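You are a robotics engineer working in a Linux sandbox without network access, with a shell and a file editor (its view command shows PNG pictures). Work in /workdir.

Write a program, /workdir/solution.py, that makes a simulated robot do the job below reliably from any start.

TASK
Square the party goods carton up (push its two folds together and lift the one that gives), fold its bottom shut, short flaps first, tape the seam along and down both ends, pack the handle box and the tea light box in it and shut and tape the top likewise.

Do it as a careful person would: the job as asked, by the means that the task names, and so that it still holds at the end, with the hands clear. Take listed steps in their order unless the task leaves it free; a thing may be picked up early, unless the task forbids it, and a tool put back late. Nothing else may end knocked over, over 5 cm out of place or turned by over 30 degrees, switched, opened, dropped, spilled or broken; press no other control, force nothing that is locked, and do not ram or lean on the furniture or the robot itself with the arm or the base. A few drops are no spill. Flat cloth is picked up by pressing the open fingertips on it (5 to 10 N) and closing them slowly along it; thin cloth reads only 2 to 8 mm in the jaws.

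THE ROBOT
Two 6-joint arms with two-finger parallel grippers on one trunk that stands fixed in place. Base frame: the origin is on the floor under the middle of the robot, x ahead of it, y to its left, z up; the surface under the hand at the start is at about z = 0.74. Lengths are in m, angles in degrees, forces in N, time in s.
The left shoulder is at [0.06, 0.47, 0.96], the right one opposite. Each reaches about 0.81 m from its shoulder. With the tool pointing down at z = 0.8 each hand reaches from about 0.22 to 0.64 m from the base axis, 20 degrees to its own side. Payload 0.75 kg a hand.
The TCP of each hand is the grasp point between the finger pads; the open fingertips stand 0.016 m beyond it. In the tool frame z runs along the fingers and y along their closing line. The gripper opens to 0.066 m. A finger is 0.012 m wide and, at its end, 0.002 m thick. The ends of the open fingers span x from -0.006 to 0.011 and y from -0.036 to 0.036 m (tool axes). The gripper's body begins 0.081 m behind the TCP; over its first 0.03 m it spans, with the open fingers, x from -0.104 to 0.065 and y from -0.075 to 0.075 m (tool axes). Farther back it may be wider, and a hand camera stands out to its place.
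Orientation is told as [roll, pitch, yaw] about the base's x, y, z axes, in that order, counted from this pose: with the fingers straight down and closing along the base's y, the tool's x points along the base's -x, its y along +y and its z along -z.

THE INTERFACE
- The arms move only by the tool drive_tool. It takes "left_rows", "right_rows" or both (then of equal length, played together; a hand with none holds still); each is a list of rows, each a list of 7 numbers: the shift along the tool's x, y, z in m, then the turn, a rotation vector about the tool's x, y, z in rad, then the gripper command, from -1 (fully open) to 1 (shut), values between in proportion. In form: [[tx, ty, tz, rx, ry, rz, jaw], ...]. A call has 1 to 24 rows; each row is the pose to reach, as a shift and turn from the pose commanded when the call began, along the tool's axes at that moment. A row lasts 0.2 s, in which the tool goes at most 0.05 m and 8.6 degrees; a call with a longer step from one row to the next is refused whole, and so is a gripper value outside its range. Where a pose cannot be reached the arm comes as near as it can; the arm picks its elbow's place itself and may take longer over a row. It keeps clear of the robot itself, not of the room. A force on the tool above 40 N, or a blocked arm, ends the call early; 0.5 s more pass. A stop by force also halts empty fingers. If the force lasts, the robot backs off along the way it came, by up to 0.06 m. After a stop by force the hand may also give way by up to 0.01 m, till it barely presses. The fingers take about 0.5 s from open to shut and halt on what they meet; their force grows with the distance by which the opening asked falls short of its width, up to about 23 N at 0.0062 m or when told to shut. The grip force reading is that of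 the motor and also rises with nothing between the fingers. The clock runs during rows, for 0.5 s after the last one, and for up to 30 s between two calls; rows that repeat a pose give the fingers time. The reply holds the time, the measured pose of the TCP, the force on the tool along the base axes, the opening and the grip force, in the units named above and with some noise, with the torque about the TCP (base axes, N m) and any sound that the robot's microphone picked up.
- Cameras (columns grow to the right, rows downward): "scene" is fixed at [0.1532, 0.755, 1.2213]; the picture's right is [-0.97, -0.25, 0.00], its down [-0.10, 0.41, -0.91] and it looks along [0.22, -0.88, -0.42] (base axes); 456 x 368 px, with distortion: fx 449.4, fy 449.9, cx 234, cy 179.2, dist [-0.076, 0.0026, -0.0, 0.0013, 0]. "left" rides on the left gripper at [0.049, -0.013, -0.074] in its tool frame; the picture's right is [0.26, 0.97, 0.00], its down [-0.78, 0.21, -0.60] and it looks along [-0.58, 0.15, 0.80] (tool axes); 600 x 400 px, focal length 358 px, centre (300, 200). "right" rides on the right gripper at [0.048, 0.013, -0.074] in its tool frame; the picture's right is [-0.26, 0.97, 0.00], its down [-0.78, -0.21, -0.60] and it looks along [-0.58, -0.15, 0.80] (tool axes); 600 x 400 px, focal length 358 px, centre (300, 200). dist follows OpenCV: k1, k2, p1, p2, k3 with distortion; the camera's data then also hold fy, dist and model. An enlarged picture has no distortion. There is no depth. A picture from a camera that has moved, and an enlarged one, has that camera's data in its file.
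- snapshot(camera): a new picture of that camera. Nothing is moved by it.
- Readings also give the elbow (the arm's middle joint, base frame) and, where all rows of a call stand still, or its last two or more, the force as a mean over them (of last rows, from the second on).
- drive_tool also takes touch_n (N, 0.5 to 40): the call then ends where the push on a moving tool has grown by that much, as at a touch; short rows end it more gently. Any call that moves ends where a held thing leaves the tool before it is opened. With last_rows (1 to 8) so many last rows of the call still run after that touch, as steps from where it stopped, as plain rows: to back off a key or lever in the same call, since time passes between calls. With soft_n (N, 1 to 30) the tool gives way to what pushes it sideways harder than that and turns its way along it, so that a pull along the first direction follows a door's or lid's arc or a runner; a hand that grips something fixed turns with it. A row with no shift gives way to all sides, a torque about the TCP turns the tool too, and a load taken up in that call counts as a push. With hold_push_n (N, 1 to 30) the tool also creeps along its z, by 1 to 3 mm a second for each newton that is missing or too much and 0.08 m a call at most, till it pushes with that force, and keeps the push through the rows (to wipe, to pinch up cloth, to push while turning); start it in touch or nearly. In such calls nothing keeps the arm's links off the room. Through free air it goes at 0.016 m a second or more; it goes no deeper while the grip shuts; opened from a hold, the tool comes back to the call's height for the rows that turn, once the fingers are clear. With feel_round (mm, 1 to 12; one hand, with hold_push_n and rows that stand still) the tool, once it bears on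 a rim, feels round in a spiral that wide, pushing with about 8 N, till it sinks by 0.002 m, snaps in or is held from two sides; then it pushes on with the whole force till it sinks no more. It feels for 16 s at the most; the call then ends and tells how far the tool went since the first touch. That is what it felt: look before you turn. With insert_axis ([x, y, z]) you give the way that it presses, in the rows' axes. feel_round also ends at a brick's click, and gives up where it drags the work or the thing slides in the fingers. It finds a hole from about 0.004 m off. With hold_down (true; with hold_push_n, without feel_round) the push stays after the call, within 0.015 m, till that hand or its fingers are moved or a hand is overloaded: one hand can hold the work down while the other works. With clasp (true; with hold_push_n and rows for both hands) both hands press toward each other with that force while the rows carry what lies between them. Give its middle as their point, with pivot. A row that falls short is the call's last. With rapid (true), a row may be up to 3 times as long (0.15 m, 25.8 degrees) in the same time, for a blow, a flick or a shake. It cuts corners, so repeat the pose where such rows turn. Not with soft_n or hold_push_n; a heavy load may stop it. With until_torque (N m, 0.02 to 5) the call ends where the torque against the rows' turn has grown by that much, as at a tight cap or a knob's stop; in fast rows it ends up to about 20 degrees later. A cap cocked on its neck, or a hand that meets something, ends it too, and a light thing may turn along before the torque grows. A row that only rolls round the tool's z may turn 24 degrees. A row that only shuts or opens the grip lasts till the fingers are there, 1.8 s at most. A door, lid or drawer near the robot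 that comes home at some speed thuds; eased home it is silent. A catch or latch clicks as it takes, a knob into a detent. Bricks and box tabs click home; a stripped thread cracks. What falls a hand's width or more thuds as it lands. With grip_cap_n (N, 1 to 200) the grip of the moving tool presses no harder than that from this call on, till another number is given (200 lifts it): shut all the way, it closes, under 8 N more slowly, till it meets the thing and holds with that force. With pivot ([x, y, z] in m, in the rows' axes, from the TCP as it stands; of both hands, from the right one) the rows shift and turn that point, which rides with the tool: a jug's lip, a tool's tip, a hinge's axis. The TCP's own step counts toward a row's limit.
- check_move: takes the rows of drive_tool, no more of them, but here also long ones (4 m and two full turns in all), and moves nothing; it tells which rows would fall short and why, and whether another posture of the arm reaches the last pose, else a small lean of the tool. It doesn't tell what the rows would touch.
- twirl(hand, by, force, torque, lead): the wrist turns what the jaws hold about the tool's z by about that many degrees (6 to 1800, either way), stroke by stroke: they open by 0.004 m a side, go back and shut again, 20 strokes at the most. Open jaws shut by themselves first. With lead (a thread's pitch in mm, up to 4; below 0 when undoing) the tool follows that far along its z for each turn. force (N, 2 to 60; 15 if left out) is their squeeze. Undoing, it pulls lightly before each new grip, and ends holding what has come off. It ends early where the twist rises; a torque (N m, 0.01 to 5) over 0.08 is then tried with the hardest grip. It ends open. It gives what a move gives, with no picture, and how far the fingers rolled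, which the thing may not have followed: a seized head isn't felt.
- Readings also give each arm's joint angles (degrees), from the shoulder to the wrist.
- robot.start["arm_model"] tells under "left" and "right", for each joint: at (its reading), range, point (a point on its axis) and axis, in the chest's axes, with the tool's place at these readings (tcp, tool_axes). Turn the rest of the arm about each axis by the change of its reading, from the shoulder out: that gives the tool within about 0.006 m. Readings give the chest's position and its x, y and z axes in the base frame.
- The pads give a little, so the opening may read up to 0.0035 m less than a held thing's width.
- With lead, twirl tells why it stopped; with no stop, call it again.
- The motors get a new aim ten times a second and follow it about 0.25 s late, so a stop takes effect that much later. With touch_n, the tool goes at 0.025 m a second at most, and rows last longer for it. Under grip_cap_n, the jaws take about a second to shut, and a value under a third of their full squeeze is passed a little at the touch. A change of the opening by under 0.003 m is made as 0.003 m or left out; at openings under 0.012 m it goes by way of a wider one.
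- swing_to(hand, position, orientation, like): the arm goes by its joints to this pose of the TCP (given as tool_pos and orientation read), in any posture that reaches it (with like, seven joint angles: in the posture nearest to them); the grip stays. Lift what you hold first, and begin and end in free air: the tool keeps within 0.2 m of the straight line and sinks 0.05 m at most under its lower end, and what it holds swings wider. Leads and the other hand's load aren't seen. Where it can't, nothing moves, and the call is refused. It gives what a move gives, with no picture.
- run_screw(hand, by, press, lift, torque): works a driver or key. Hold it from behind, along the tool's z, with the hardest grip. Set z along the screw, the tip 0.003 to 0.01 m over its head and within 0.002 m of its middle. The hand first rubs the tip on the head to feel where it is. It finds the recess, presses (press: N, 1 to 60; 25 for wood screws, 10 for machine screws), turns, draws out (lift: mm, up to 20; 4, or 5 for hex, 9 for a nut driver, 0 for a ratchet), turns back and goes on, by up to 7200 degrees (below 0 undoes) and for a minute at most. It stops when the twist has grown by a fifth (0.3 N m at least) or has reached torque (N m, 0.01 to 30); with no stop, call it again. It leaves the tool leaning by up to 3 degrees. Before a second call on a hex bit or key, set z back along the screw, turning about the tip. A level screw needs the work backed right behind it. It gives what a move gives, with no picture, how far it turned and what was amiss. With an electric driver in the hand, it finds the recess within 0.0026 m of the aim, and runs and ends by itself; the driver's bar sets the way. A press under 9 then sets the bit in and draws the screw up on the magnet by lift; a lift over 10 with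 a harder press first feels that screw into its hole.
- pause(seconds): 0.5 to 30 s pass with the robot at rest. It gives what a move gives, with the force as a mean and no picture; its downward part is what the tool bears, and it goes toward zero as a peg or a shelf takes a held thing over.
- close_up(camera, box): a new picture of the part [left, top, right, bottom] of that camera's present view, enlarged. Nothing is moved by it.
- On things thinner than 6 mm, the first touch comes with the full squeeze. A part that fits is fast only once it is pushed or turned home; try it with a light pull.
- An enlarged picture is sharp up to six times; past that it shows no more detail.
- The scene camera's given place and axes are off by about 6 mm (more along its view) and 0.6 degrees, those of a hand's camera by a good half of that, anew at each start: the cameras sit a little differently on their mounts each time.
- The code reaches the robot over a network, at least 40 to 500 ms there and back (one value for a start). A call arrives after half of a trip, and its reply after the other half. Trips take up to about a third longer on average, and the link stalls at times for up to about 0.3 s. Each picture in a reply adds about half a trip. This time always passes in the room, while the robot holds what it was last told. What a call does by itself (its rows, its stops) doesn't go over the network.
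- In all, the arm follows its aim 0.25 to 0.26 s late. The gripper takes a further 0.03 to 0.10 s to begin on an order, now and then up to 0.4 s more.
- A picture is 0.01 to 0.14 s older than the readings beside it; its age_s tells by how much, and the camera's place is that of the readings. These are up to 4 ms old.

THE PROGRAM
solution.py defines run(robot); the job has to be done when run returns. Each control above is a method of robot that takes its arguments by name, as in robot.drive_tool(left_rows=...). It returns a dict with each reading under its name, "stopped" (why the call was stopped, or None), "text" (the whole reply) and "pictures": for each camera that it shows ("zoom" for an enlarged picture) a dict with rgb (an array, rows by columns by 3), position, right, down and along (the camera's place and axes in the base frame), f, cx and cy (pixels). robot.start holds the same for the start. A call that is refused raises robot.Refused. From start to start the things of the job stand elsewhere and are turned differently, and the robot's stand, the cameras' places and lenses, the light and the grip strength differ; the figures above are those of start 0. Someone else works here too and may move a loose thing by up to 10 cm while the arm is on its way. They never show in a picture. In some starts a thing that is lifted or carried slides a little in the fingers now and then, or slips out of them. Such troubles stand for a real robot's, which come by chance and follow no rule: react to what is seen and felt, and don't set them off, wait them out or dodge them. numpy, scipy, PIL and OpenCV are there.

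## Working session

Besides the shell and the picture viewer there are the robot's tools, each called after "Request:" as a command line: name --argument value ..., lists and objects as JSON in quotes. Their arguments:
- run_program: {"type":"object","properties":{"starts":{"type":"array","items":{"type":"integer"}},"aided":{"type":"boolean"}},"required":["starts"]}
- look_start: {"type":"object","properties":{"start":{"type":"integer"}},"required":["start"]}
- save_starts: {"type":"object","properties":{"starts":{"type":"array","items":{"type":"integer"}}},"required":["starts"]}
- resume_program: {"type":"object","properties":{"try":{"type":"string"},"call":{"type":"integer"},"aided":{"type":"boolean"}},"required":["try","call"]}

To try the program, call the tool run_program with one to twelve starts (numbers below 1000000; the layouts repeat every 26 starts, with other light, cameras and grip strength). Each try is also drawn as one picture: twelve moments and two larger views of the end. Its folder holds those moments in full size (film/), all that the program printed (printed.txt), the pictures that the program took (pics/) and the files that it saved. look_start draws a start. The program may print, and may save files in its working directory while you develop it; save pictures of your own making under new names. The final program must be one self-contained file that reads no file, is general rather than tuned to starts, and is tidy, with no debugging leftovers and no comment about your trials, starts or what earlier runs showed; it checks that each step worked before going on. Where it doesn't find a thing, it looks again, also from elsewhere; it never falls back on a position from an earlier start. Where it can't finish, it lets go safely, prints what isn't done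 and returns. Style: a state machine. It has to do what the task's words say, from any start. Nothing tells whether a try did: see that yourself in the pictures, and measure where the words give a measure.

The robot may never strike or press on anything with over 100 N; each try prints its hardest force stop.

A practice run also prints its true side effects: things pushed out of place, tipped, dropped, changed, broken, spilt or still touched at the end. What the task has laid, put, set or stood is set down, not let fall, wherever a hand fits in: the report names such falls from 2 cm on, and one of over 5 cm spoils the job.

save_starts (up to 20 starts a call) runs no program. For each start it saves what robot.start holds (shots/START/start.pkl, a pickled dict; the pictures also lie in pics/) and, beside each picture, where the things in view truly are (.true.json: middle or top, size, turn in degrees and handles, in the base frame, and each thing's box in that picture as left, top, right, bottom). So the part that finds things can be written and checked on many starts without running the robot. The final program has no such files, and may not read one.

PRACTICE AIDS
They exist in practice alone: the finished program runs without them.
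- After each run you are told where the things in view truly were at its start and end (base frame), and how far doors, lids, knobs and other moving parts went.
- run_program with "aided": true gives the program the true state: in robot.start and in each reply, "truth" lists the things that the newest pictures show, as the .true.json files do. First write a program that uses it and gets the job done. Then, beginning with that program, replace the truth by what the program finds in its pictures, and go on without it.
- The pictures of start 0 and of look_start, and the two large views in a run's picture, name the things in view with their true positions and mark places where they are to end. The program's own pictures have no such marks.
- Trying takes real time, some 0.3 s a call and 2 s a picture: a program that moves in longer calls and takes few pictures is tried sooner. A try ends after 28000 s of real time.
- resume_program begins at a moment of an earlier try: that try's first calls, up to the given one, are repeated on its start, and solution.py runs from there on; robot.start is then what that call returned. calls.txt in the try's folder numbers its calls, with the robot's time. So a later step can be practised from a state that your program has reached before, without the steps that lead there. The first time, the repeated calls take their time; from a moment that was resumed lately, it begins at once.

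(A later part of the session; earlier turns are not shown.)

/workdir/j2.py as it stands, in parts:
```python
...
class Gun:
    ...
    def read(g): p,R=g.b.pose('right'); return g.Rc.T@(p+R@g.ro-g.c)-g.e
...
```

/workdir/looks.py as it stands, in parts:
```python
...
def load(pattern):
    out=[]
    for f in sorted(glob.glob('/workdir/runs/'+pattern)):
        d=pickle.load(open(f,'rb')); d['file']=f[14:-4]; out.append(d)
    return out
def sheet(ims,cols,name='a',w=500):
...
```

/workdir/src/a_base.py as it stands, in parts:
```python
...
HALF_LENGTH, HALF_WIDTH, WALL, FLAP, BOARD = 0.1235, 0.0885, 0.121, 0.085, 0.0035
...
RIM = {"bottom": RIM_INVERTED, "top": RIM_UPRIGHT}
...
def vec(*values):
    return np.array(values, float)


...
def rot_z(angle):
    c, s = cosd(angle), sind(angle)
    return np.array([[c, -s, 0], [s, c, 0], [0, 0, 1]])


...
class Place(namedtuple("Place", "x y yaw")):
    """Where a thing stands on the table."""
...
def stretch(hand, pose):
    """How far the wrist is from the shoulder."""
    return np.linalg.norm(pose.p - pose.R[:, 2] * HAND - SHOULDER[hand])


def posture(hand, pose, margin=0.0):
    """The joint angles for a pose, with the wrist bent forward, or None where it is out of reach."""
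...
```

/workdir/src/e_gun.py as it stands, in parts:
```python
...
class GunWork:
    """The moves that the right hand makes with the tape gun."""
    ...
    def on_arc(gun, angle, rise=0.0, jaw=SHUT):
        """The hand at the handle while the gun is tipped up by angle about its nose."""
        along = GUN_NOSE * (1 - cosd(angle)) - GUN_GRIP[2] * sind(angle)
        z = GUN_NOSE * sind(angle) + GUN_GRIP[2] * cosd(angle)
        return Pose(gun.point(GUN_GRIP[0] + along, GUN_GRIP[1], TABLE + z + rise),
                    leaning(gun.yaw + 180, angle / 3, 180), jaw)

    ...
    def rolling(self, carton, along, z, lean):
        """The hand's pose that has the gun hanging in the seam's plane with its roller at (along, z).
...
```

```bash
cd /workdir && cat src/z_dev.py src/zz_exp.py build.py vt.py looks.py
```

```text
# ---------------------------------------------------------------------------- DEV ONLY
import pickle, os, traceback
np.set_printoptions(precision=4, suppress=True, linewidth=170)
SEEN = dict(truth={}, fresh=[], pictures={}, fits=[])
mm = lambda v: "(" + " ".join("%.0f" % (x * 1e3) for x in v) + ")"
show = lambda p: "(%.0f %.0f %.1f)" % (p[0] * 1e3, p[1] * 1e3, p[2])


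def off(p, t, period=360):
    return "" if t is None else "err(%.0f %.0f %.1f)" % ((p[0] - t[0]) * 1e3, (p[1] - t[1]) * 1e3, wrap(p[2] - t[2], period))


def true_middle():
    t = SEEN["truth"]
    if "carton" not in SEEN["fresh"] or "carton back wall" not in SEEN["fresh"]: return None
    c = (vec(*t["carton"]["centre"]) + vec(*t["carton back wall"]["centre"])) / 2
    return Place(c[0], c[1], t["carton"]["yaw"])


def true_roller(hand):
    g = SEEN["truth"]["blue tape gun"]
    h = vec(*g["handles"][0]); d = unit(vec(*g["centre"]) - h)
    y = -unit(hand.R[:, 1] - d * (hand.R[:, 1] @ d)); a = math.degrees(math.atan2(0.017, 0.0935))
    return h + 0.235 * (d * cosd(a) - y * sind(a)) - 0.0335 * (y * cosd(a) + d * sind(a))


def describe(kind, result, args, arms):
    t = {k: v for k, v in SEEN["truth"].items() if k in SEEN["fresh"]}
    flaps = " ".join("".join(w[0] for w in k.split()[1:]) + "=%.0f" % v["now"] for k, v in sorted(t.items()) if "now" in v and "carton" in k and abs(v["now"]) > 1.5 and ("wall" not in k or "left" in k))
    thing = lambda n, add=0: (*t[n]["centre"][:2], t[n]["yaw"] + add) if n in t else None
    if kind.startswith("gun"):
        g = t.get("blue tape gun")
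        return show(result) + off(result, g and (*Place(*g["handles"][0][:2], g["yaw"]).point(0.13, 0.0265)[:2], g["yaw"]))
    if kind == "boxes": return " ".join(n[0] + show(p) + off(p, thing(n), 180) for n, p in result.items())
    if kind == "box_below": return args[0][0] + show(result) + off(result, thing(args[0]), 180)
    if kind == "lying": return show(result[0]) + off(result[0], thing("carton", 180)) + " open %.0f " % result[1] + flaps
    if kind == "standing": return show(result.place) + off(result.place, true_middle(), 180) + " skew %.0f short %s long %s | " % (result.skew, result.short_flaps.round(), result.long_flaps.round()) + flaps
    if kind == "roller":
        c, r = result; tc = true_middle(); hand = arms.pose("right")
        text = show(c) + off(c, tc, 180) + " at " + mm(c.local(r)) + " hand " + mm((r - hand.p) @ hand.R)
        if tc and "blue tape gun" in t: text += " err " + mm(c.local(r) - tc._replace(yaw=c.yaw + wrap(tc.yaw - c.yaw, 180)).local(true_roller(hand)))
        return text
    return str(result)


def logged(kind):
    plain_method = getattr(Eyes, kind)
    def method(self, *args, **options):
        SEEN.update(fresh=[], pictures={}, fits=[]); mounts = copy.deepcopy(self.mounts); text = "UNSEEN"
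        try:
            result = plain_method(self, *args, **options)
            try: text = describe(kind, result, args, self.arms)
            except Exception as e: text = repr(e)
            return result
        finally:
            print("   [%d] %s %s sup %s" % (self.arms.count, kind, text, " ".join(SEEN["fits"])))
            pickle.dump(dict(kind=kind, call=self.arms.count, pictures=SEEN["pictures"], truth=SEEN["truth"], fresh=SEEN["fresh"], mounts=mounts,
                             hands={h: tuple(self.arms.pose(h, self.arms.width(h))) for h in HANDS}, args=[plain(a) for a in args], options=options),
                        open("look_%03d_%s.pkl" % (self.arms.count, kind), "wb"))
    setattr(Eyes, kind, method)
for kind in [k for k in vars(Eyes) if not k.startswith("_") and k not in ("look", "hand_view", "locate")]: logged(kind)
_fit = fit
def fit(model, views, start, slack, **options):
    found = _fit(model, views, start, slack, **options)
    if slack[0] > 1e-5: SEEN["fits"].append("%.2f" % found.support)
    return found


_call = Arms.call
Arms.count = 0
def _counted(self, tool, **arguments):
    self.count += 1
    reply = _call(self, tool, **arguments)
    if tool == "snapshot":
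        SEEN["pictures"][arguments["camera"]] = reply["pictures"][arguments["camera"]]
        for thing in reply.get("truth") or []:
            name = thing["name"].replace("party goods ", "")
            SEEN["truth"][name] = thing; SEEN["fresh"].append(name)
    return reply
Arms.call = _counted
def spy(arms, camera=None):
    if not (camera or DEV.get("spy")): return ""
    t = {x["name"].replace("party goods ", ""): x for x in arms.call("snapshot", camera=camera or DEV["spy"]).get("truth") or []}
    if "carton" not in t or "carton back wall" not in t: return str([(k, v["now"]) for k, v in t.items() if "wall" in k])
    c = (vec(*t["carton"]["centre"]) + vec(*t["carton back wall"]["centre"])) / 2
    return "C %s %s %s lw %s" % (np.round(c * 1e3).astype(int), t["carton"]["yaw"], t["carton"].get("tilt"), [t.get("carton " + k, {}).get("now") for k in ("left wall", "left bottom flap", "right bottom flap", "left top flap")])
_drive = Arms.drive
def _traced(self, rows, options):
    try:
        _drive(self, rows, options)
    finally:
        where = [f for f in traceback.extract_stack() if f.filename.endswith("solution.py") and f.name not in ("run", "drive", "move", "_traced", "both", "swing", "settle", "grip", "go", "_go")][-1]
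        f = lambda v, k=1: "(" + " ".join("%.0f" % (x * k) for x in v) + ")"
        heard = " ".join(line[6:] for line in self.readings["text"].splitlines() if line.startswith("heard"))
        with open("trace.txt", "a") as out:
            print("[%d] %s:%d" % (self.count, where.name, where.lineno), *["%s %s d%s F%s w%.0f" % (h[0], f(self.tip(h), 1e3), f(self.tip(h) - rows[h][-1].p - rows[h][-1].R @ TIP, 1e3), f(self.readings[h + "_wrist_force"]), self.width(h) * 1e3) for h in rows], self.readings["stopped"] or "", heard, spy(self), file=out)
Arms.drive = _traced
_plain_go = GunWork.go
def _go(self, carton, along, z, lean):
    torque = _plain_go(self, carton, along, z, lean); arms = self.arms; hand = arms.pose("right")
    heard = " ".join(line[6:] for line in arms.readings["text"].splitlines() if line.startswith("heard")); true = ""
    if DEV.get("roller"):
        SEEN["fresh"] = []; arms.call("snapshot", camera="right"); arms.call("snapshot", camera=DEV["roller"])
        g = SEEN["truth"]["blue tape gun"]; d = carton.local(vec(*g["handles"][0])) - carton.local(true_roller(hand))
        true = "true " + mm(carton.local(true_roller(hand))) + " lean %.0f side %.0f tilt %s" % (math.degrees(math.atan2(d[0], d[2])), math.degrees(math.asin(unit(d)[1])), g.get("tilt")) + (" C " + mm(carton.local(true_middle().point())[:2]) if true_middle() else "")
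    print("[%d]" % arms.count, mm((along, z, lean / 1e3)), "read", mm(carton.local(hand.p + hand.R @ self.roller)), true, "T%.2f" % torque, "w%.1f" % (arms.width("right") * 1e3), heard, file=open("tape.txt", "a"))
    return torque
GunWork.go = _go


def plain(v):
    if isinstance(v, (Place, Pose, Grasp)): return ("@", type(v).__name__, tuple(v))
    if isinstance(v, dict): return {k: plain(x) for k, x in v.items()}
    return v


def unplain(v):
    if isinstance(v, tuple) and v and isinstance(v[0], str) and v[0] == "@": return globals()[v[1]](*v[2])
    if isinstance(v, dict): return {k: unplain(x) for k, x in v.items()}
    return v


def data(o):
    return {k: plain(v) for k, v in vars(o).items() if k not in ("robot", "readings", "arms", "eyes", "work", "box_work", "gun_work")}


def run(robot):
    job = Job(robot)
    parts = dict(job=job, arms=job.arms, eyes=job.eyes, gun=job.gun_work)
    state = "survey"
    if DEV.get("resume"):
        import glob
        saved = pickle.load(open(glob.glob("/workdir/runs/%s*/at_%03d_*.pkl" % DEV["resume"])[0], "rb"))
        state = DEV.get("state", saved["state"])
        for k, o in parts.items(): vars(o).update(unplain(saved[k]))
        job.arms.call("pause", seconds=0.5)
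    if DEV.get("exp"):
        return experiment(job)
    count, seen = 0, []
    while state and count < DEV.get("states", 70):
        count += 1
        seen.append(state)
        if seen[-6:] == [state] * 6: break
        print("== [%d] %s t=%.0f" % (job.arms.count, state, job.arms.readings["time_s"]))
        pickle.dump(dict(state=state, **{k: data(o) for k, o in parts.items()}), open("at_%03d_%s.pkl" % (job.arms.count, state), "wb"))
        if state == DEV.get("until") and count > 1: break
        try:
            state = getattr(job, state)()
        except Trouble as trouble:
            print("TROUBLE", trouble, [(f.name, f.lineno) for f in traceback.extract_tb(trouble.__traceback__) if not f.name.startswith("_")][1:-1])
            for h in HANDS: print(h, job.arms.pose(h).p, job.arms.readings[h + "_joint angles"], job.arms.readings[h + "_wrist_force"])
            break


def zoom(arms, point, name, camera="scene", half=38):
    picture = arms.call("snapshot", camera=camera)["pictures"][camera]
    u, v = View(picture).project(point)
    h, w = picture["rgb"].shape[:2]
    u, v = np.clip(u, half * 1.25, w - half * 1.25), np.clip(v, half, h - half)
    z = arms.call("close_up", camera=camera, box=[int(u - half * 1.25), int(v - half), int(u + half * 1.25), int(v + half)])["pictures"]["zoom"]
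    cv2.imwrite(name + ".png", np.ascontiguousarray(z["rgb"][..., ::-1]))
    pickle.dump(dict(z=z, truth=SEEN["truth"], hand=tuple(arms.pose("right"))), open(name + ".pkl", "wb"))


def keep(job, name, carton, cameras=("left", "scene")):
    SEEN.update(fresh=[], pictures={}); arms = job.arms
    for c in cameras: arms.call("snapshot", camera=c)
    pickle.dump(dict(kind=name, call=arms.count, pictures=SEEN["pictures"], truth=SEEN["truth"], fresh=SEEN["fresh"], mounts=job.eyes.mounts,
                     hands={h: tuple(arms.pose(h, arms.width(h))) for h in HANDS}, carton=tuple(carton), roller=job.gun_work.roller), open("look_%03d_%s.pkl" % (arms.count, name), "wb"))


def experiment(job):
    gun, arms, top = job.gun_work, job.arms, RIM[job.end] + BOARD
    carton = gun.line_up(job.carton, job.end)
    side = lambda a: Place(*carton.point(0, a)[:2], carton.yaw)
    wall = -HALF_LENGTH - ROLLER_RADIUS
    def go(c, *stage, name="front"):
        gun.go(c, *stage); keep(job, name, carton)
    c = side(-0.024)
    go(c, wall - 0.03, top - 0.02, 11)
    go(c, wall - 0.015, top - 0.04, 0)
    for z, lean in ((-0.04, -5), (-0.025, -2), (-0.005, 5)): go(c, wall + 0.038, top + z, lean)
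    c = side(-0.015)
    go(c, wall + 0.034, top + 0.012, 12)
    go(c, wall + 0.05, top + 0.002, 16)
    go(c, *gun.on_top(top - 0.008, -0.06, 18))
    go(c, *gun.on_top(top - 0.008, -0.035, 19))
    job.work.lift_left()
    sight, camera = unit(vec(-0.40, 0.12, 0.9)), vec(0.049, -0.013, -0.074)
    axes = leaning(carton.yaw - 90, 58, 180)
    arms.swing(left=Pose(carton.point(0.02, 0, top) - axes @ (0.36 * sight + camera), axes, OPEN))
    keep(job, "side", carton)
    for along, a in zip(np.arange(-0.015, 0.13, 0.02), (-0.01, -0.006, 0, 0, 0.004, 0.004, 0.004, 0.004)):
        go(side(a), *gun.on_top(top - 0.008, along, 19 + 38 * (along + 0.035) / 0.175), name="side")
"""python3 build.py [final] [k=v ...]"""
import sys,glob
args=sys.argv[1:]
parts=sorted(glob.glob('/workdir/src/[a-y]_*.py'))
s=''.join(open(p).read() for p in parts)
if 'final' not in args:
    dev={a.split('=')[0]:eval(a.split('=',1)[1]) for a in args}
    s+='\n\nDEV = %r\n'%dev+open('/workdir/src/z_dev.py').read()
    if dev.get('exp'): s+=open('/workdir/src/zz_exp.py').read()
open('/workdir/solution.py','w').write(s)
import sys,time; sys.path.insert(0,'/workdir')
from looks import *
exec(open('/workdir/src/a_base.py').read()+open('/workdir/src/b_eyes.py').read())
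np.set_printoptions(precision=3,suppress=True,linewidth=200)
def views_of(d,cams=('left','right','scene')):
    return [View(d['pictures'][c], vec(*d['hands'][c][0]) if c!='scene' else None) for c in cams if c in d['pictures']]
PAL=dict(mat=(0,160,0),card=(200,160,110),tape=(255,200,0),orange=(255,80,0),purple=(170,0,255),blue=(0,90,255),light=(255,255,255),dark=(40,40,40))
def classes(v): return sum(s[...,None]*np.array(PAL[k]) for k,s in v.shares.items())
def overlay(v,model,values,corr,crop=True):
    faces=placed(model,values); edges=edge_spots(faces,np.ptp(faces[:, 0], axis=0).max()/60)
    keep,n,off,sharp=find_outline(v,v.evidence(model.colours),faces,edges,corr,6)
    px=v.project(spots(faces,edges[0][keep],edges[1][keep]),corr)
    im=cv2.resize(np.clip((v.rgb/255)**0.7*255,0,255).astype(np.uint8),None,fx=3,fy=3,interpolation=cv2.INTER_CUBIC)
    for p,o,s in zip(px,off,sharp):
        cv2.circle(im,tuple(int(x) for x in p*3+1.5),2,(0,255,255) if s and abs(o)<2.5 else (255,0,0) if abs(o)>=2.5 else (255,255,255),-1)
    if crop and len(px):
        c=(px.min(0)+px.max(0))/2*3; h=max(np.ptp(px,axis=0).max()*3*0.6,90)
        im=cv2.getRectSubPix(im,(int(2*h),int(1.6*h)),tuple(float(x) for x in c))
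    return im
def true_standing(d,near):
    t=d['truth']
    if 'carton' not in d['fresh'] or 'carton back wall' not in d['fresh']: return None
    c=(vec(*t['carton']['centre'])+vec(*t['carton back wall']['centre']))/2
    return vec(c[0],c[1],near+wrap(t['carton']['yaw']-near,180))
class Replay(Eyes):
    def __init__(self,d):
        class A:
            def pose(s,h): return Pose(*d['hands'][h])
            def width(s,h): return d['hands'][h][2]
            def call(s,tool,camera): return dict(pictures=d['pictures'])
        Eyes.__init__(self,A()); self.d=d; self.last=[]
        if 'mounts' in d: self.mounts=copy.deepcopy(d['mounts'])
    def look(self,cameras=('left','right','scene')): self.V=Eyes.look(self,[c for c in cameras if c in self.d['pictures']]); return self.V
    def locate(self,name,model,views,starts,slack=(0.03,0.03,12),**k):
        F=[fit(model,views,s,vec(*slack),**k) for s in starts]; i=int(np.argmax([f.support for f in F])); self.all=F
        self.last.append((model,views,starts[i],F[i])); return F[i]
    def again(self):
        d=self.d; return getattr(self,d['kind'])(*[Place(*a[2]) if isinstance(a,tuple) and len(a)==3 and isinstance(a[0],str) and a[0]=='@' else a for a in d['args']],**d['options'])
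    def info(self,i=-1):
        m,V,s,f=self.last[i]
        return 'sup %.2f %s spr %s rot %s sw %s ds %s'%(f.support,[int(x) for x in f.edges],(f.spread[:3]*(1e3,1e3,1)).round(1),np.degrees(np.linalg.norm(f.corrections[:,:3],axis=1)).round(1),f.corrections[:,6].round(1),((f.values-s)[:3]*(1e3,1e3,1)).round(0))
    def pics(self,i=-1):
        m,V,s,f=self.last[i]; return [(overlay(v,m,f.values,c),self.d['file']) for v,c in zip(V,f.corrections)]
def err(p,t,period=360): return '%5.1f %5.1f %5.1f'%((p[0]-t[0])*1e3,(p[1]-t[1])*1e3,wrap(p[2]-t[2],period))
def true_gun(d):
    if 'blue tape gun' not in d['truth']: return (0,0,0)
    g=d['truth']['blue tape gun']; return (*Place(*g["handles"][0][:2], g["yaw"]).point(0.13, 0.0265)[:2], g["yaw"])
def true_of(d,n,add=0): t=d['truth'][n]; return (*t['centre'][:2],t['yaw']+add)
def true_roller(d):
    g = d['truth']["blue tape gun"]; hand = Pose(*d['hands']['right'])
    h = vec(*g["handles"][0]); dd = unit(vec(*g["centre"]) - h)
    y = -unit(hand.R[:, 1] - dd * (hand.R[:, 1] @ dd)); a = math.degrees(math.atan2(0.017, 0.0935))
    return h + 0.235 * (dd * cosd(a) - y * sind(a)) - 0.0335 * (y * cosd(a) + dd * sind(a))
import glob,pickle,sys,numpy as np
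from PIL import Image, ImageDraw
def load(pattern):
    out=[]
    for f in sorted(glob.glob('/workdir/runs/'+pattern)):
        d=pickle.load(open(f,'rb')); d['file']=f[14:-4]; out.append(d)
    return out
def sheet(ims,cols,name='a',w=500):
    ims=[(Image.fromarray(np.ascontiguousarray(i).astype(np.uint8)).convert('RGB'),t) for i,t in ims]
    ims=[(i.resize((w,int(i.height*w/i.width)),Image.LANCZOS),t) for i,t in ims]
    h=max(i.height for i,_ in ims)
    W=Image.new('RGB',(w*cols,h*((len(ims)+cols-1)//cols)))
    for k,(i,t) in enumerate(ims):
        ImageDraw.Draw(i).text((3,3),t,fill=(255,255,0)); W.paste(i,((k%cols)*w,(k//cols)*h))
    W.save('/workdir/view/%s.png'%name)
```

```bash
cd /workdir && cat > t.py <<'EOF'
exec(open('/workdir/src/a_base.py').read()+open('/workdir/src/b_eyes.py').read()+open('/workdir/src/e_gun.py').read())
np.set_printoptions(precision=0,suppress=True,linewidth=200)
g=GunWork(None,None)
for end,c in (("bottom",Place(0.365,-0.125,167)),("top",Place(0.39,-0.11,167))):
    top=RIM[end]+BOARD
    for st in [(-0.165,top+0.025,21),(-0.10,top-0.048,-5),(-0.10,top,5),(-0.06,top-0.01,18),(0.0,top-0.02,27),(0.07,top-0.03,42),(0.14,top-0.04,57),(0.11,top-0.048,57)]:
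        p=g.rolling(c,*st)
        q=posture("right",p,-100); q2=posture("right",p._replace(R=p.R@rot_z(180)),-100)
        print(end,np.round(vec(*st)*(1e3,1e3,1)),q,q2[5].round(),(p.p*1e3), round(stretch("right",p),3))
for gun in (Place(0.35,-0.48,0),Place(0.62,-0.5,0),Place(0.5,-0.73,30),Place(0.62,-0.73,-3),Place(0.35,-0.7,30)):
    for a in (0,60,88):
        p=g.on_arc(gun,a); print(gun,a,posture("right",p,-100), round(stretch("right",p),3))
EOF
python3 t.py
```

```text
bottom [-165.  974.   21.] [ 44.   8.  62.  -8.  72. -40.] 140.0 [ 444. -143. 1194.] 0.547
bottom [-100.  901.   -5.] [ 31.  24.  45.  15.  90. -44.] 136.0 [ 482. -152. 1136.] 0.58
bottom [-100.  949.    5.] [ 38.  15.  50.   6.  86. -41.] 139.0 [ 442. -143. 1184.] 0.571
bottom [-60. 939.  18.] [ 56.  -2.  80. -14.  68. -26.] 154.0 [ 353. -122. 1163.] 0.5
bottom [  0. 929.  27.] [ 76.  -8.  94. -34.  67.  -4.] 176.0 [ 261. -101. 1139.] 0.456
bottom [ 70. 919.  42.] [102.  -1. 101. -56.  79.  24.] -156.0 [ 143.  -74. 1094.] 0.43
bottom [140. 909.  57.] [119.  18.  95. -65.  94.  37.] -143.0 [  36.  -49. 1038.] 0.452
bottom [110. 901.  57.] [115.  15. 101. -66.  90.  39.] -141.0 [  65.  -56. 1030.] 0.431
top [-165.  896.   21.] [ 43.  10.  74.  -9.  58. -39.] 141.0 [ 469. -128. 1116.] 0.516
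top [-100.  823.   -5.] [ 31.  27.  56.  16.  77. -48.] 132.0 [ 507. -137. 1058.] 0.56
top [-100.  871.    5.] [ 38.  16.  64.   6.  72. -43.] 137.0 [ 467. -128. 1106.] 0.543
top [-60. 861.  18.] [ 54.   2.  90. -15.  54. -25.] 155.0 [ 378. -107. 1085.] 0.467
top [  0. 851.  27.] [ 72.  -3. 103. -38.  53.   3.] -177.0 [ 286.  -86. 1061.] 0.421
top [ 70. 841.  42.] [ 97.   5. 109. -60.  68.  34.] -146.0 [ 168.  -59. 1016.] 0.4
top [140. 831.  57.] [115.  25. 100. -67.  85.  47.] -133.0 [ 61. -34. 960.] 0.434
top [110. 823.  57.] [111.  24. 105. -69.  82.  49.] -131.0 [ 90. -41. 952.] 0.416
Place(x=0.35, y=-0.48, yaw=0) 0 [-12.   5. 158.   0.  18. 168.] 0.176
Place(x=0.35, y=-0.48, yaw=0) 60 [-11. -26. 138.   5.  49. 167.] 0.272
Place(x=0.35, y=-0.48, yaw=0) 88 [ -8. -12. 124.   6.  38. 169.] 0.334
Place(x=0.62, y=-0.5, yaw=0) 0 [ -7.  35.  97.   0.  48. 173.] 0.446
Place(x=0.62, y=-0.5, yaw=0) 60 [ -7.  24.  78.   3.  58. 172.] 0.505
Place(x=0.62, y=-0.5, yaw=0) 88 [ -6.  42.  47.   3.  62. 173.] 0.577
Place(x=0.5, y=-0.73, yaw=30) 0 [-44.  42.  83.   0.  55. 106.] 0.49
Place(x=0.5, y=-0.73, yaw=30) 60 [-42.  30.  69.  20.  76. 104.] 0.531
Place(x=0.5, y=-0.73, yaw=30) 88 [-34.  36.  57.  27.  75. 112.] 0.559
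Place(x=0.62, y=-0.73, yaw=-3) 0 [-32.  48.  72.   0.  60. 151.] 0.522
Place(x=0.62, y=-0.73, yaw=-3) 60 [-31.  41.  49.  10.  73. 150.] 0.574
Place(x=0.62, y=-0.73, yaw=-3) 88 None 0.64
Place(x=0.35, y=-0.7, yaw=30) 0 [-57.  26. 116.   0.  38.  93.] 0.371
Place(x=0.35, y=-0.7, yaw=30) 60 [-54.   6. 104.  21.  68.  89.] 0.417
Place(x=0.35, y=-0.7, yaw=30) 88 [-42.   9. 100.  31.  65.  96.] 0.433
```

```bash
cd /workdir && ls runs | tail -30 | tr '\n' ' '; echo; cat runs/093_start14/tape.txt; echo; cat runs/092_start14/tape.txt | head -60; ls runs/093_start14
```

```text
069_start14 069_start17 069_start21 069_start3 070_start13 071_start0 072_start0 073_start0 074_start17 075_start17 076_start17 077_start17 078_start17 079_start17 080_start17 081_start17 082_start17 083_start17 084_start17 085_start17 086_start17 087_start17 088_start13 088_start14 089_start13 089_start14 090_start14 091_start14 092_start14 093_start14 
[212] (-166 929 11) read (-158 7 931) true (-160 10 925) lean 11 side 0 tilt 91 T-0.05 w21.7 
[217] (-151 909 0) read (-144 6 911) true (-145 12 904) lean 0 side -0 tilt 90 T0.05 w21.7 
[222] (-98 909 -5) read (-122 17 900) true (-131 25 892) lean -0 side -2 tilt 89 T1.01 w21.8  rip
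[227] (-98 924 -2) read (-120 18 916) true (-132 26 908) lean 3 side -2 tilt 89 T0.55 w21.8 
[232] (-98 944 5) read (-118 17 938) true (-130 22 933) lean 9 side -1 tilt 89 T0.48 w21.8  rip
[237] (-102 961 12) read (-109 7 959) true (-126 14 957) lean 16 side -1 tilt 90 T0.10 w22.0 
[242] (-86 951 16) read (-96 7 960) true (-113 10 961) lean 22 side 0 tilt 91 T0.23 w22.0  rip
[247] (-60 934 18) read (-78 3 956) true (-95 8 960) lean 26 side 1 tilt 90 T0.78 w22.0 
[252] (-35 933 19) read (-52 1 954) true (-73 6 961) lean 28 side 1 tilt 91 T0.86 w22.1  rip
[261] (-15 930 23) read (-29 -0 950) true (-52 -2 961) lean 33 side 2 tilt 92 C (4 2) T0.82 w22.2  rip
[266] (5 927 28) read (-6 -1 946) true (-29 -4 961) lean 37 side 2 tilt 92 C (4 -2) T0.72 w22.2  rip
[271] (25 923 32) read (13 0 942) true (-10 -6 961) lean 42 side 3 tilt 93 C (4 -8) T0.73 w22.2  rip
[276] (45 920 36) read (35 0 940) true (15 -9 961) lean 45 side 4 tilt 94 C (4 -8) T0.57 w22.2  rip
[281] (65 916 41) read (55 -1 937) true (38 -12 961) lean 50 side 4 tilt 94 C (4 -12) T0.65 w22.2  rip
[286] (85 913 45) read (75 -1 935) true (61 -13 961) lean 54 side 4 tilt 94 C (4 -12) T0.73 w22.3  rip
[291] (105 909 49) read (93 2 932) true (80 -12 962) lean 60 side 4 tilt 94 C (7 -11) T0.79 w22.6  rip
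[296] (125 906 54) read (115 3 929) true (106 -12 960) lean 64 side 4 tilt 94 C (21 -8) T0.84 w22.6 

[212] (-166 929 11) read (-158 7 931) true (-160 12 925) lean 11 side -0 tilt 91 T-0.05 w21.7 
[215] (-151 909 0) read (-145 6 911) true (-147 14 904) lean 1 side -1 tilt 90 T0.07 w21.7 
[218] (-100 909 -5) read (-122 15 901) true (-131 23 893) lean -0 side -2 tilt 89 T1.05 w21.8 
[221] (-151 909 0) read (-139 5 912) true (-145 11 904) lean 1 side -0 tilt 90 T-0.26 w21.8 
[224] (-100 909 -5) read (-121 15 902) true (-132 24 893) lean 0 side -2 tilt 89 T0.93 w22.0  rip
[227] (-98 924 -2) read (-119 17 916) true (-130 24 908) lean 2 side -2 tilt 89 T0.67 w22.0 
[230] (-98 944 5) read (-117 16 938) true (-131 21 933) lean 10 side -1 tilt 89 T0.41 w22.0  rip
[233] (-102 961 12) read (-110 8 958) true (-125 12 956) lean 16 side -0 tilt 90 T0.11 w22.0  rip
[236] (-86 951 16) read (-99 7 960) true (-113 8 961) lean 22 side 1 tilt 91 T0.27 w22.0 
[239] (-60 934 18) read (-77 3 957) true (-96 8 960) lean 26 side 0 tilt 90 T0.77 w22.1 
[242] (-35 933 19) read (-50 1 955) true (-71 6 961) lean 28 side 1 tilt 91 T0.75 w22.1  rip
[249] (-15 931 22) read (-30 1 950) true (-53 4 961) lean 32 side 1 tilt 91 T0.74 w22.2  rip
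[252] (5 928 26) read (-7 -1 947) true (-31 -2 961) lean 36 side 2 tilt 92 T0.71 w22.2  rip
[255] (25 925 29) read (14 -2 944) true (-8 -7 961) lean 39 side 2 tilt 92 T0.64 w22.2  rip
[258] (45 923 33) read (37 -1 941) true (14 -7 960) lean 42 side 2 tilt 94 T0.56 w22.3 
[261] (65 920 36) read (58 0 940) true (37 -11 962) lean 45 side 4 tilt 95 T0.50 w22.3 
[264] (85 917 40) read (72 5 937) true (53 -6 962) lean 50 side 3 tilt 94 T0.82 w22.3 
[267] (105 914 43) read (92 3 935) true (77 -7 961) lean 53 side 3 tilt 94 T0.85 w22.3  snap, rip
[270] (125 912 46) read (111 4 933) true (98 -9 960) lean 56 side 3 tilt 93 T0.92 w22.4  rip
[273] (125 969 46) read (129 5 965) true (123 -6 977) lean 48 side 3 tilt 95 T-0.46 w21.7 
[276] (125 989 46) read (129 5 986) true (122 -5 998) lean 48 side 3 tilt 95 T-0.41 w21.7 
[279] (125 1009 46) read (130 4 1005) true (122 -5 1017) lean 48 side 3 tilt 95 T-0.40 w21.7 
[282] (125 1029 46) read (130 4 1025) true (122 -1 1036) lean 48 side 2 tilt 95 T-0.34 w21.7 
[285] (125 1049 46) read (130 4 1049) true (122 0 1058) lean 47 side 2 tilt 95 T-0.39 w21.7  snap
[288] (125 1070 46) read (130 5 1069) true (121 3 1079) lean 47 side 2 tilt 96 T-0.39 w21.7 
[291] (125 1090 46) read (131 5 1091) true (122 4 1099) lean 47 side 2 tilt 96 T-0.49 w21.7 
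calls.txt
film
film.png
look_206_roller.pkl
look_209_roller.pkl
look_214_front.pkl
look_219_front.pkl
look_224_front.pkl
look_229_front.pkl
look_234_front.pkl
look_239_front.pkl
look_244_front.pkl
look_249_front.pkl
look_254_front.pkl
look_258_side.pkl
look_263_side.pkl
look_268_side.pkl
look_273_side.pkl
look_278_side.pkl
look_283_side.pkl
look_288_side.pkl
look_293_side.pkl
look_298_side.pkl
pics
printed.txt
solution.py
tape.txt
trace.txt
```

```bash
cd /workdir && cat > t.py <<'EOF'
exec(open('/workdir/vt.py').read())
D=load('093_start14/look_*_side.pkl')
ims=[]
for d in D[:8]:
    rgb=d['pictures']['left']['rgb']; im=np.clip((rgb/255)**0.7*255,0,255)
    ims.append((im[20:260,120:480],d['file']))
sheet(ims,3,w=600)
EOF
python3 t.py
```

```text
(no output)
```

View /workdir/view/a.png

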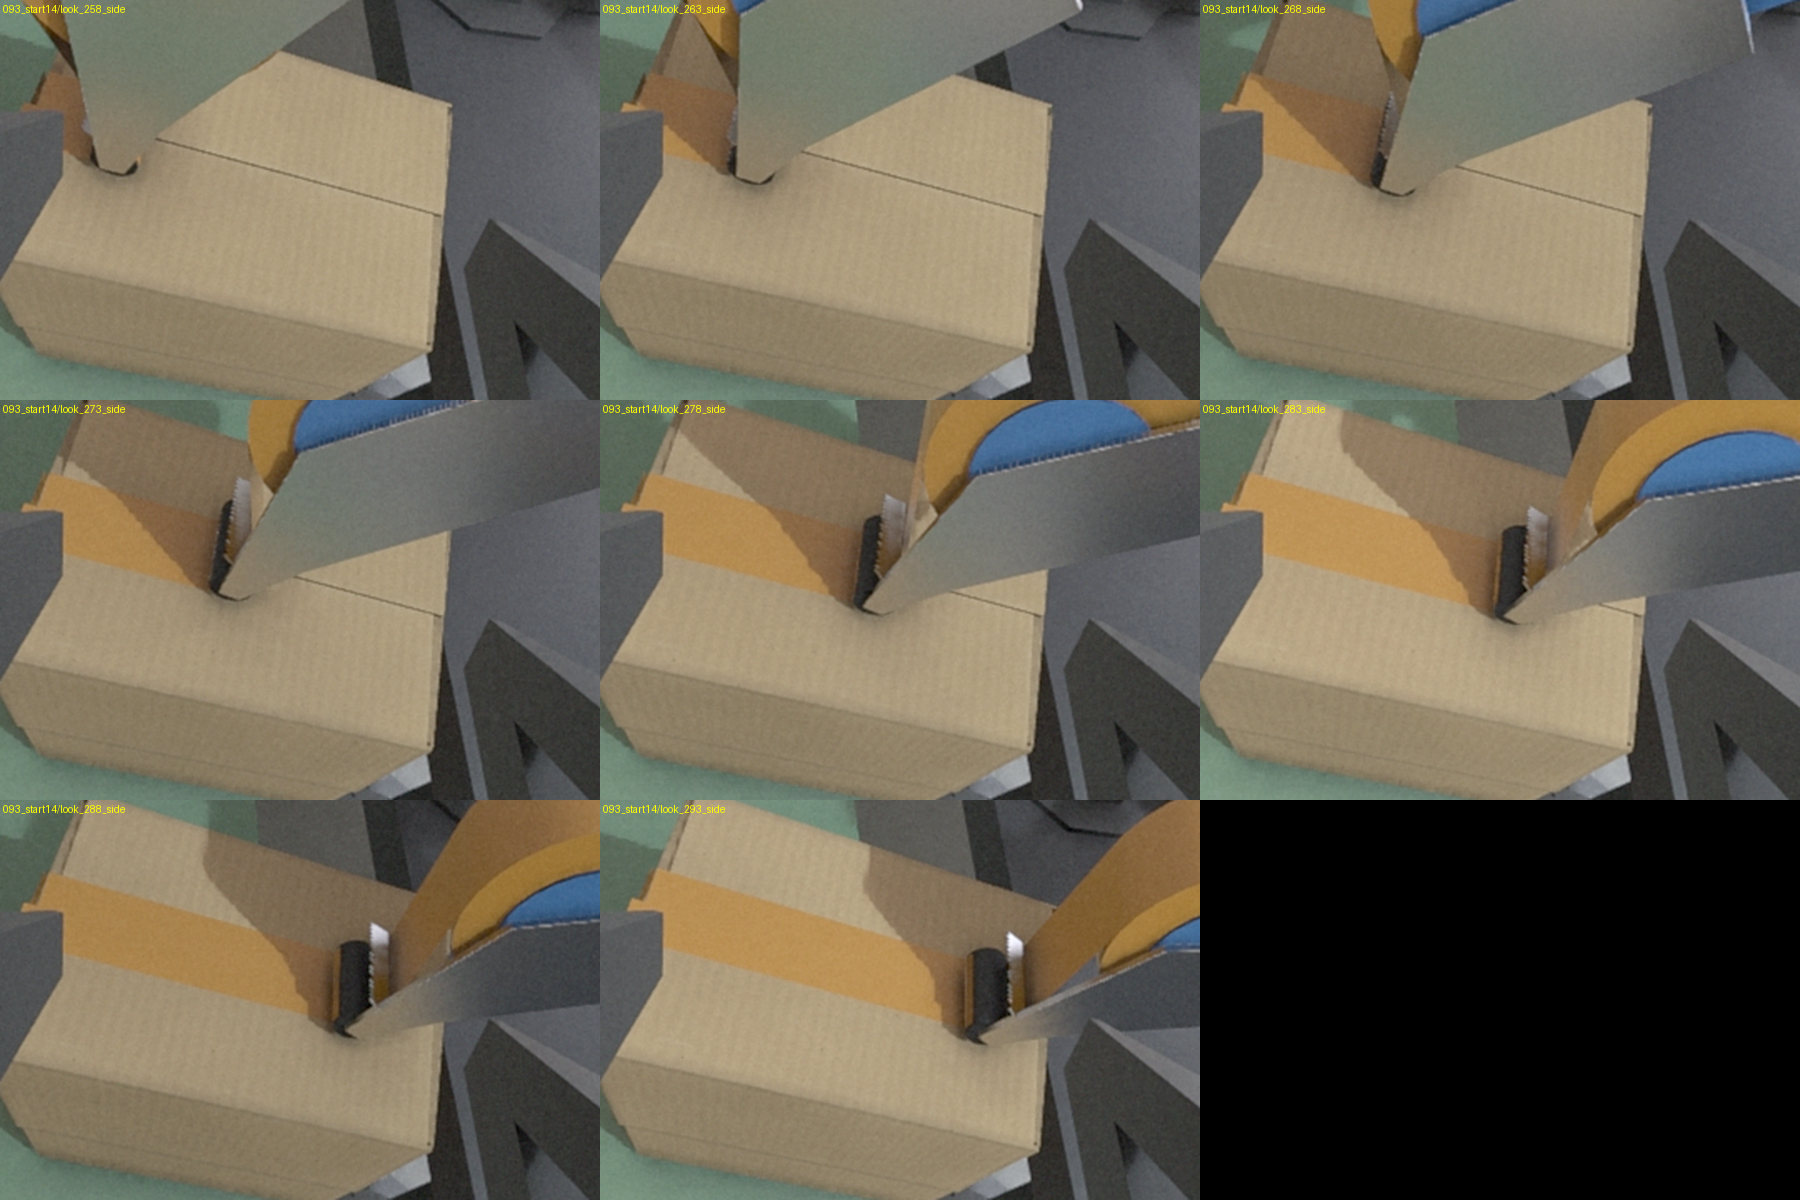

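```bash
cd /workdir && cat > t.py <<'EOF'
exec(open('/workdir/vt.py').read())
D=load('093_start14/look_*_roller.pkl')[-1:]+load('093_start14/look_*_front.pkl')
ims=[]
for d in [D[i] for i in (0,1,3,5,7,9)]:
    rgb=d['pictures']['left']['rgb']; im=np.clip((rgb/255)**0.7*255,0,255)
    ims.append((im,d['file']))
sheet(ims,3,w=600)
EOF
python3 t.py
```

```text
(no output)
```

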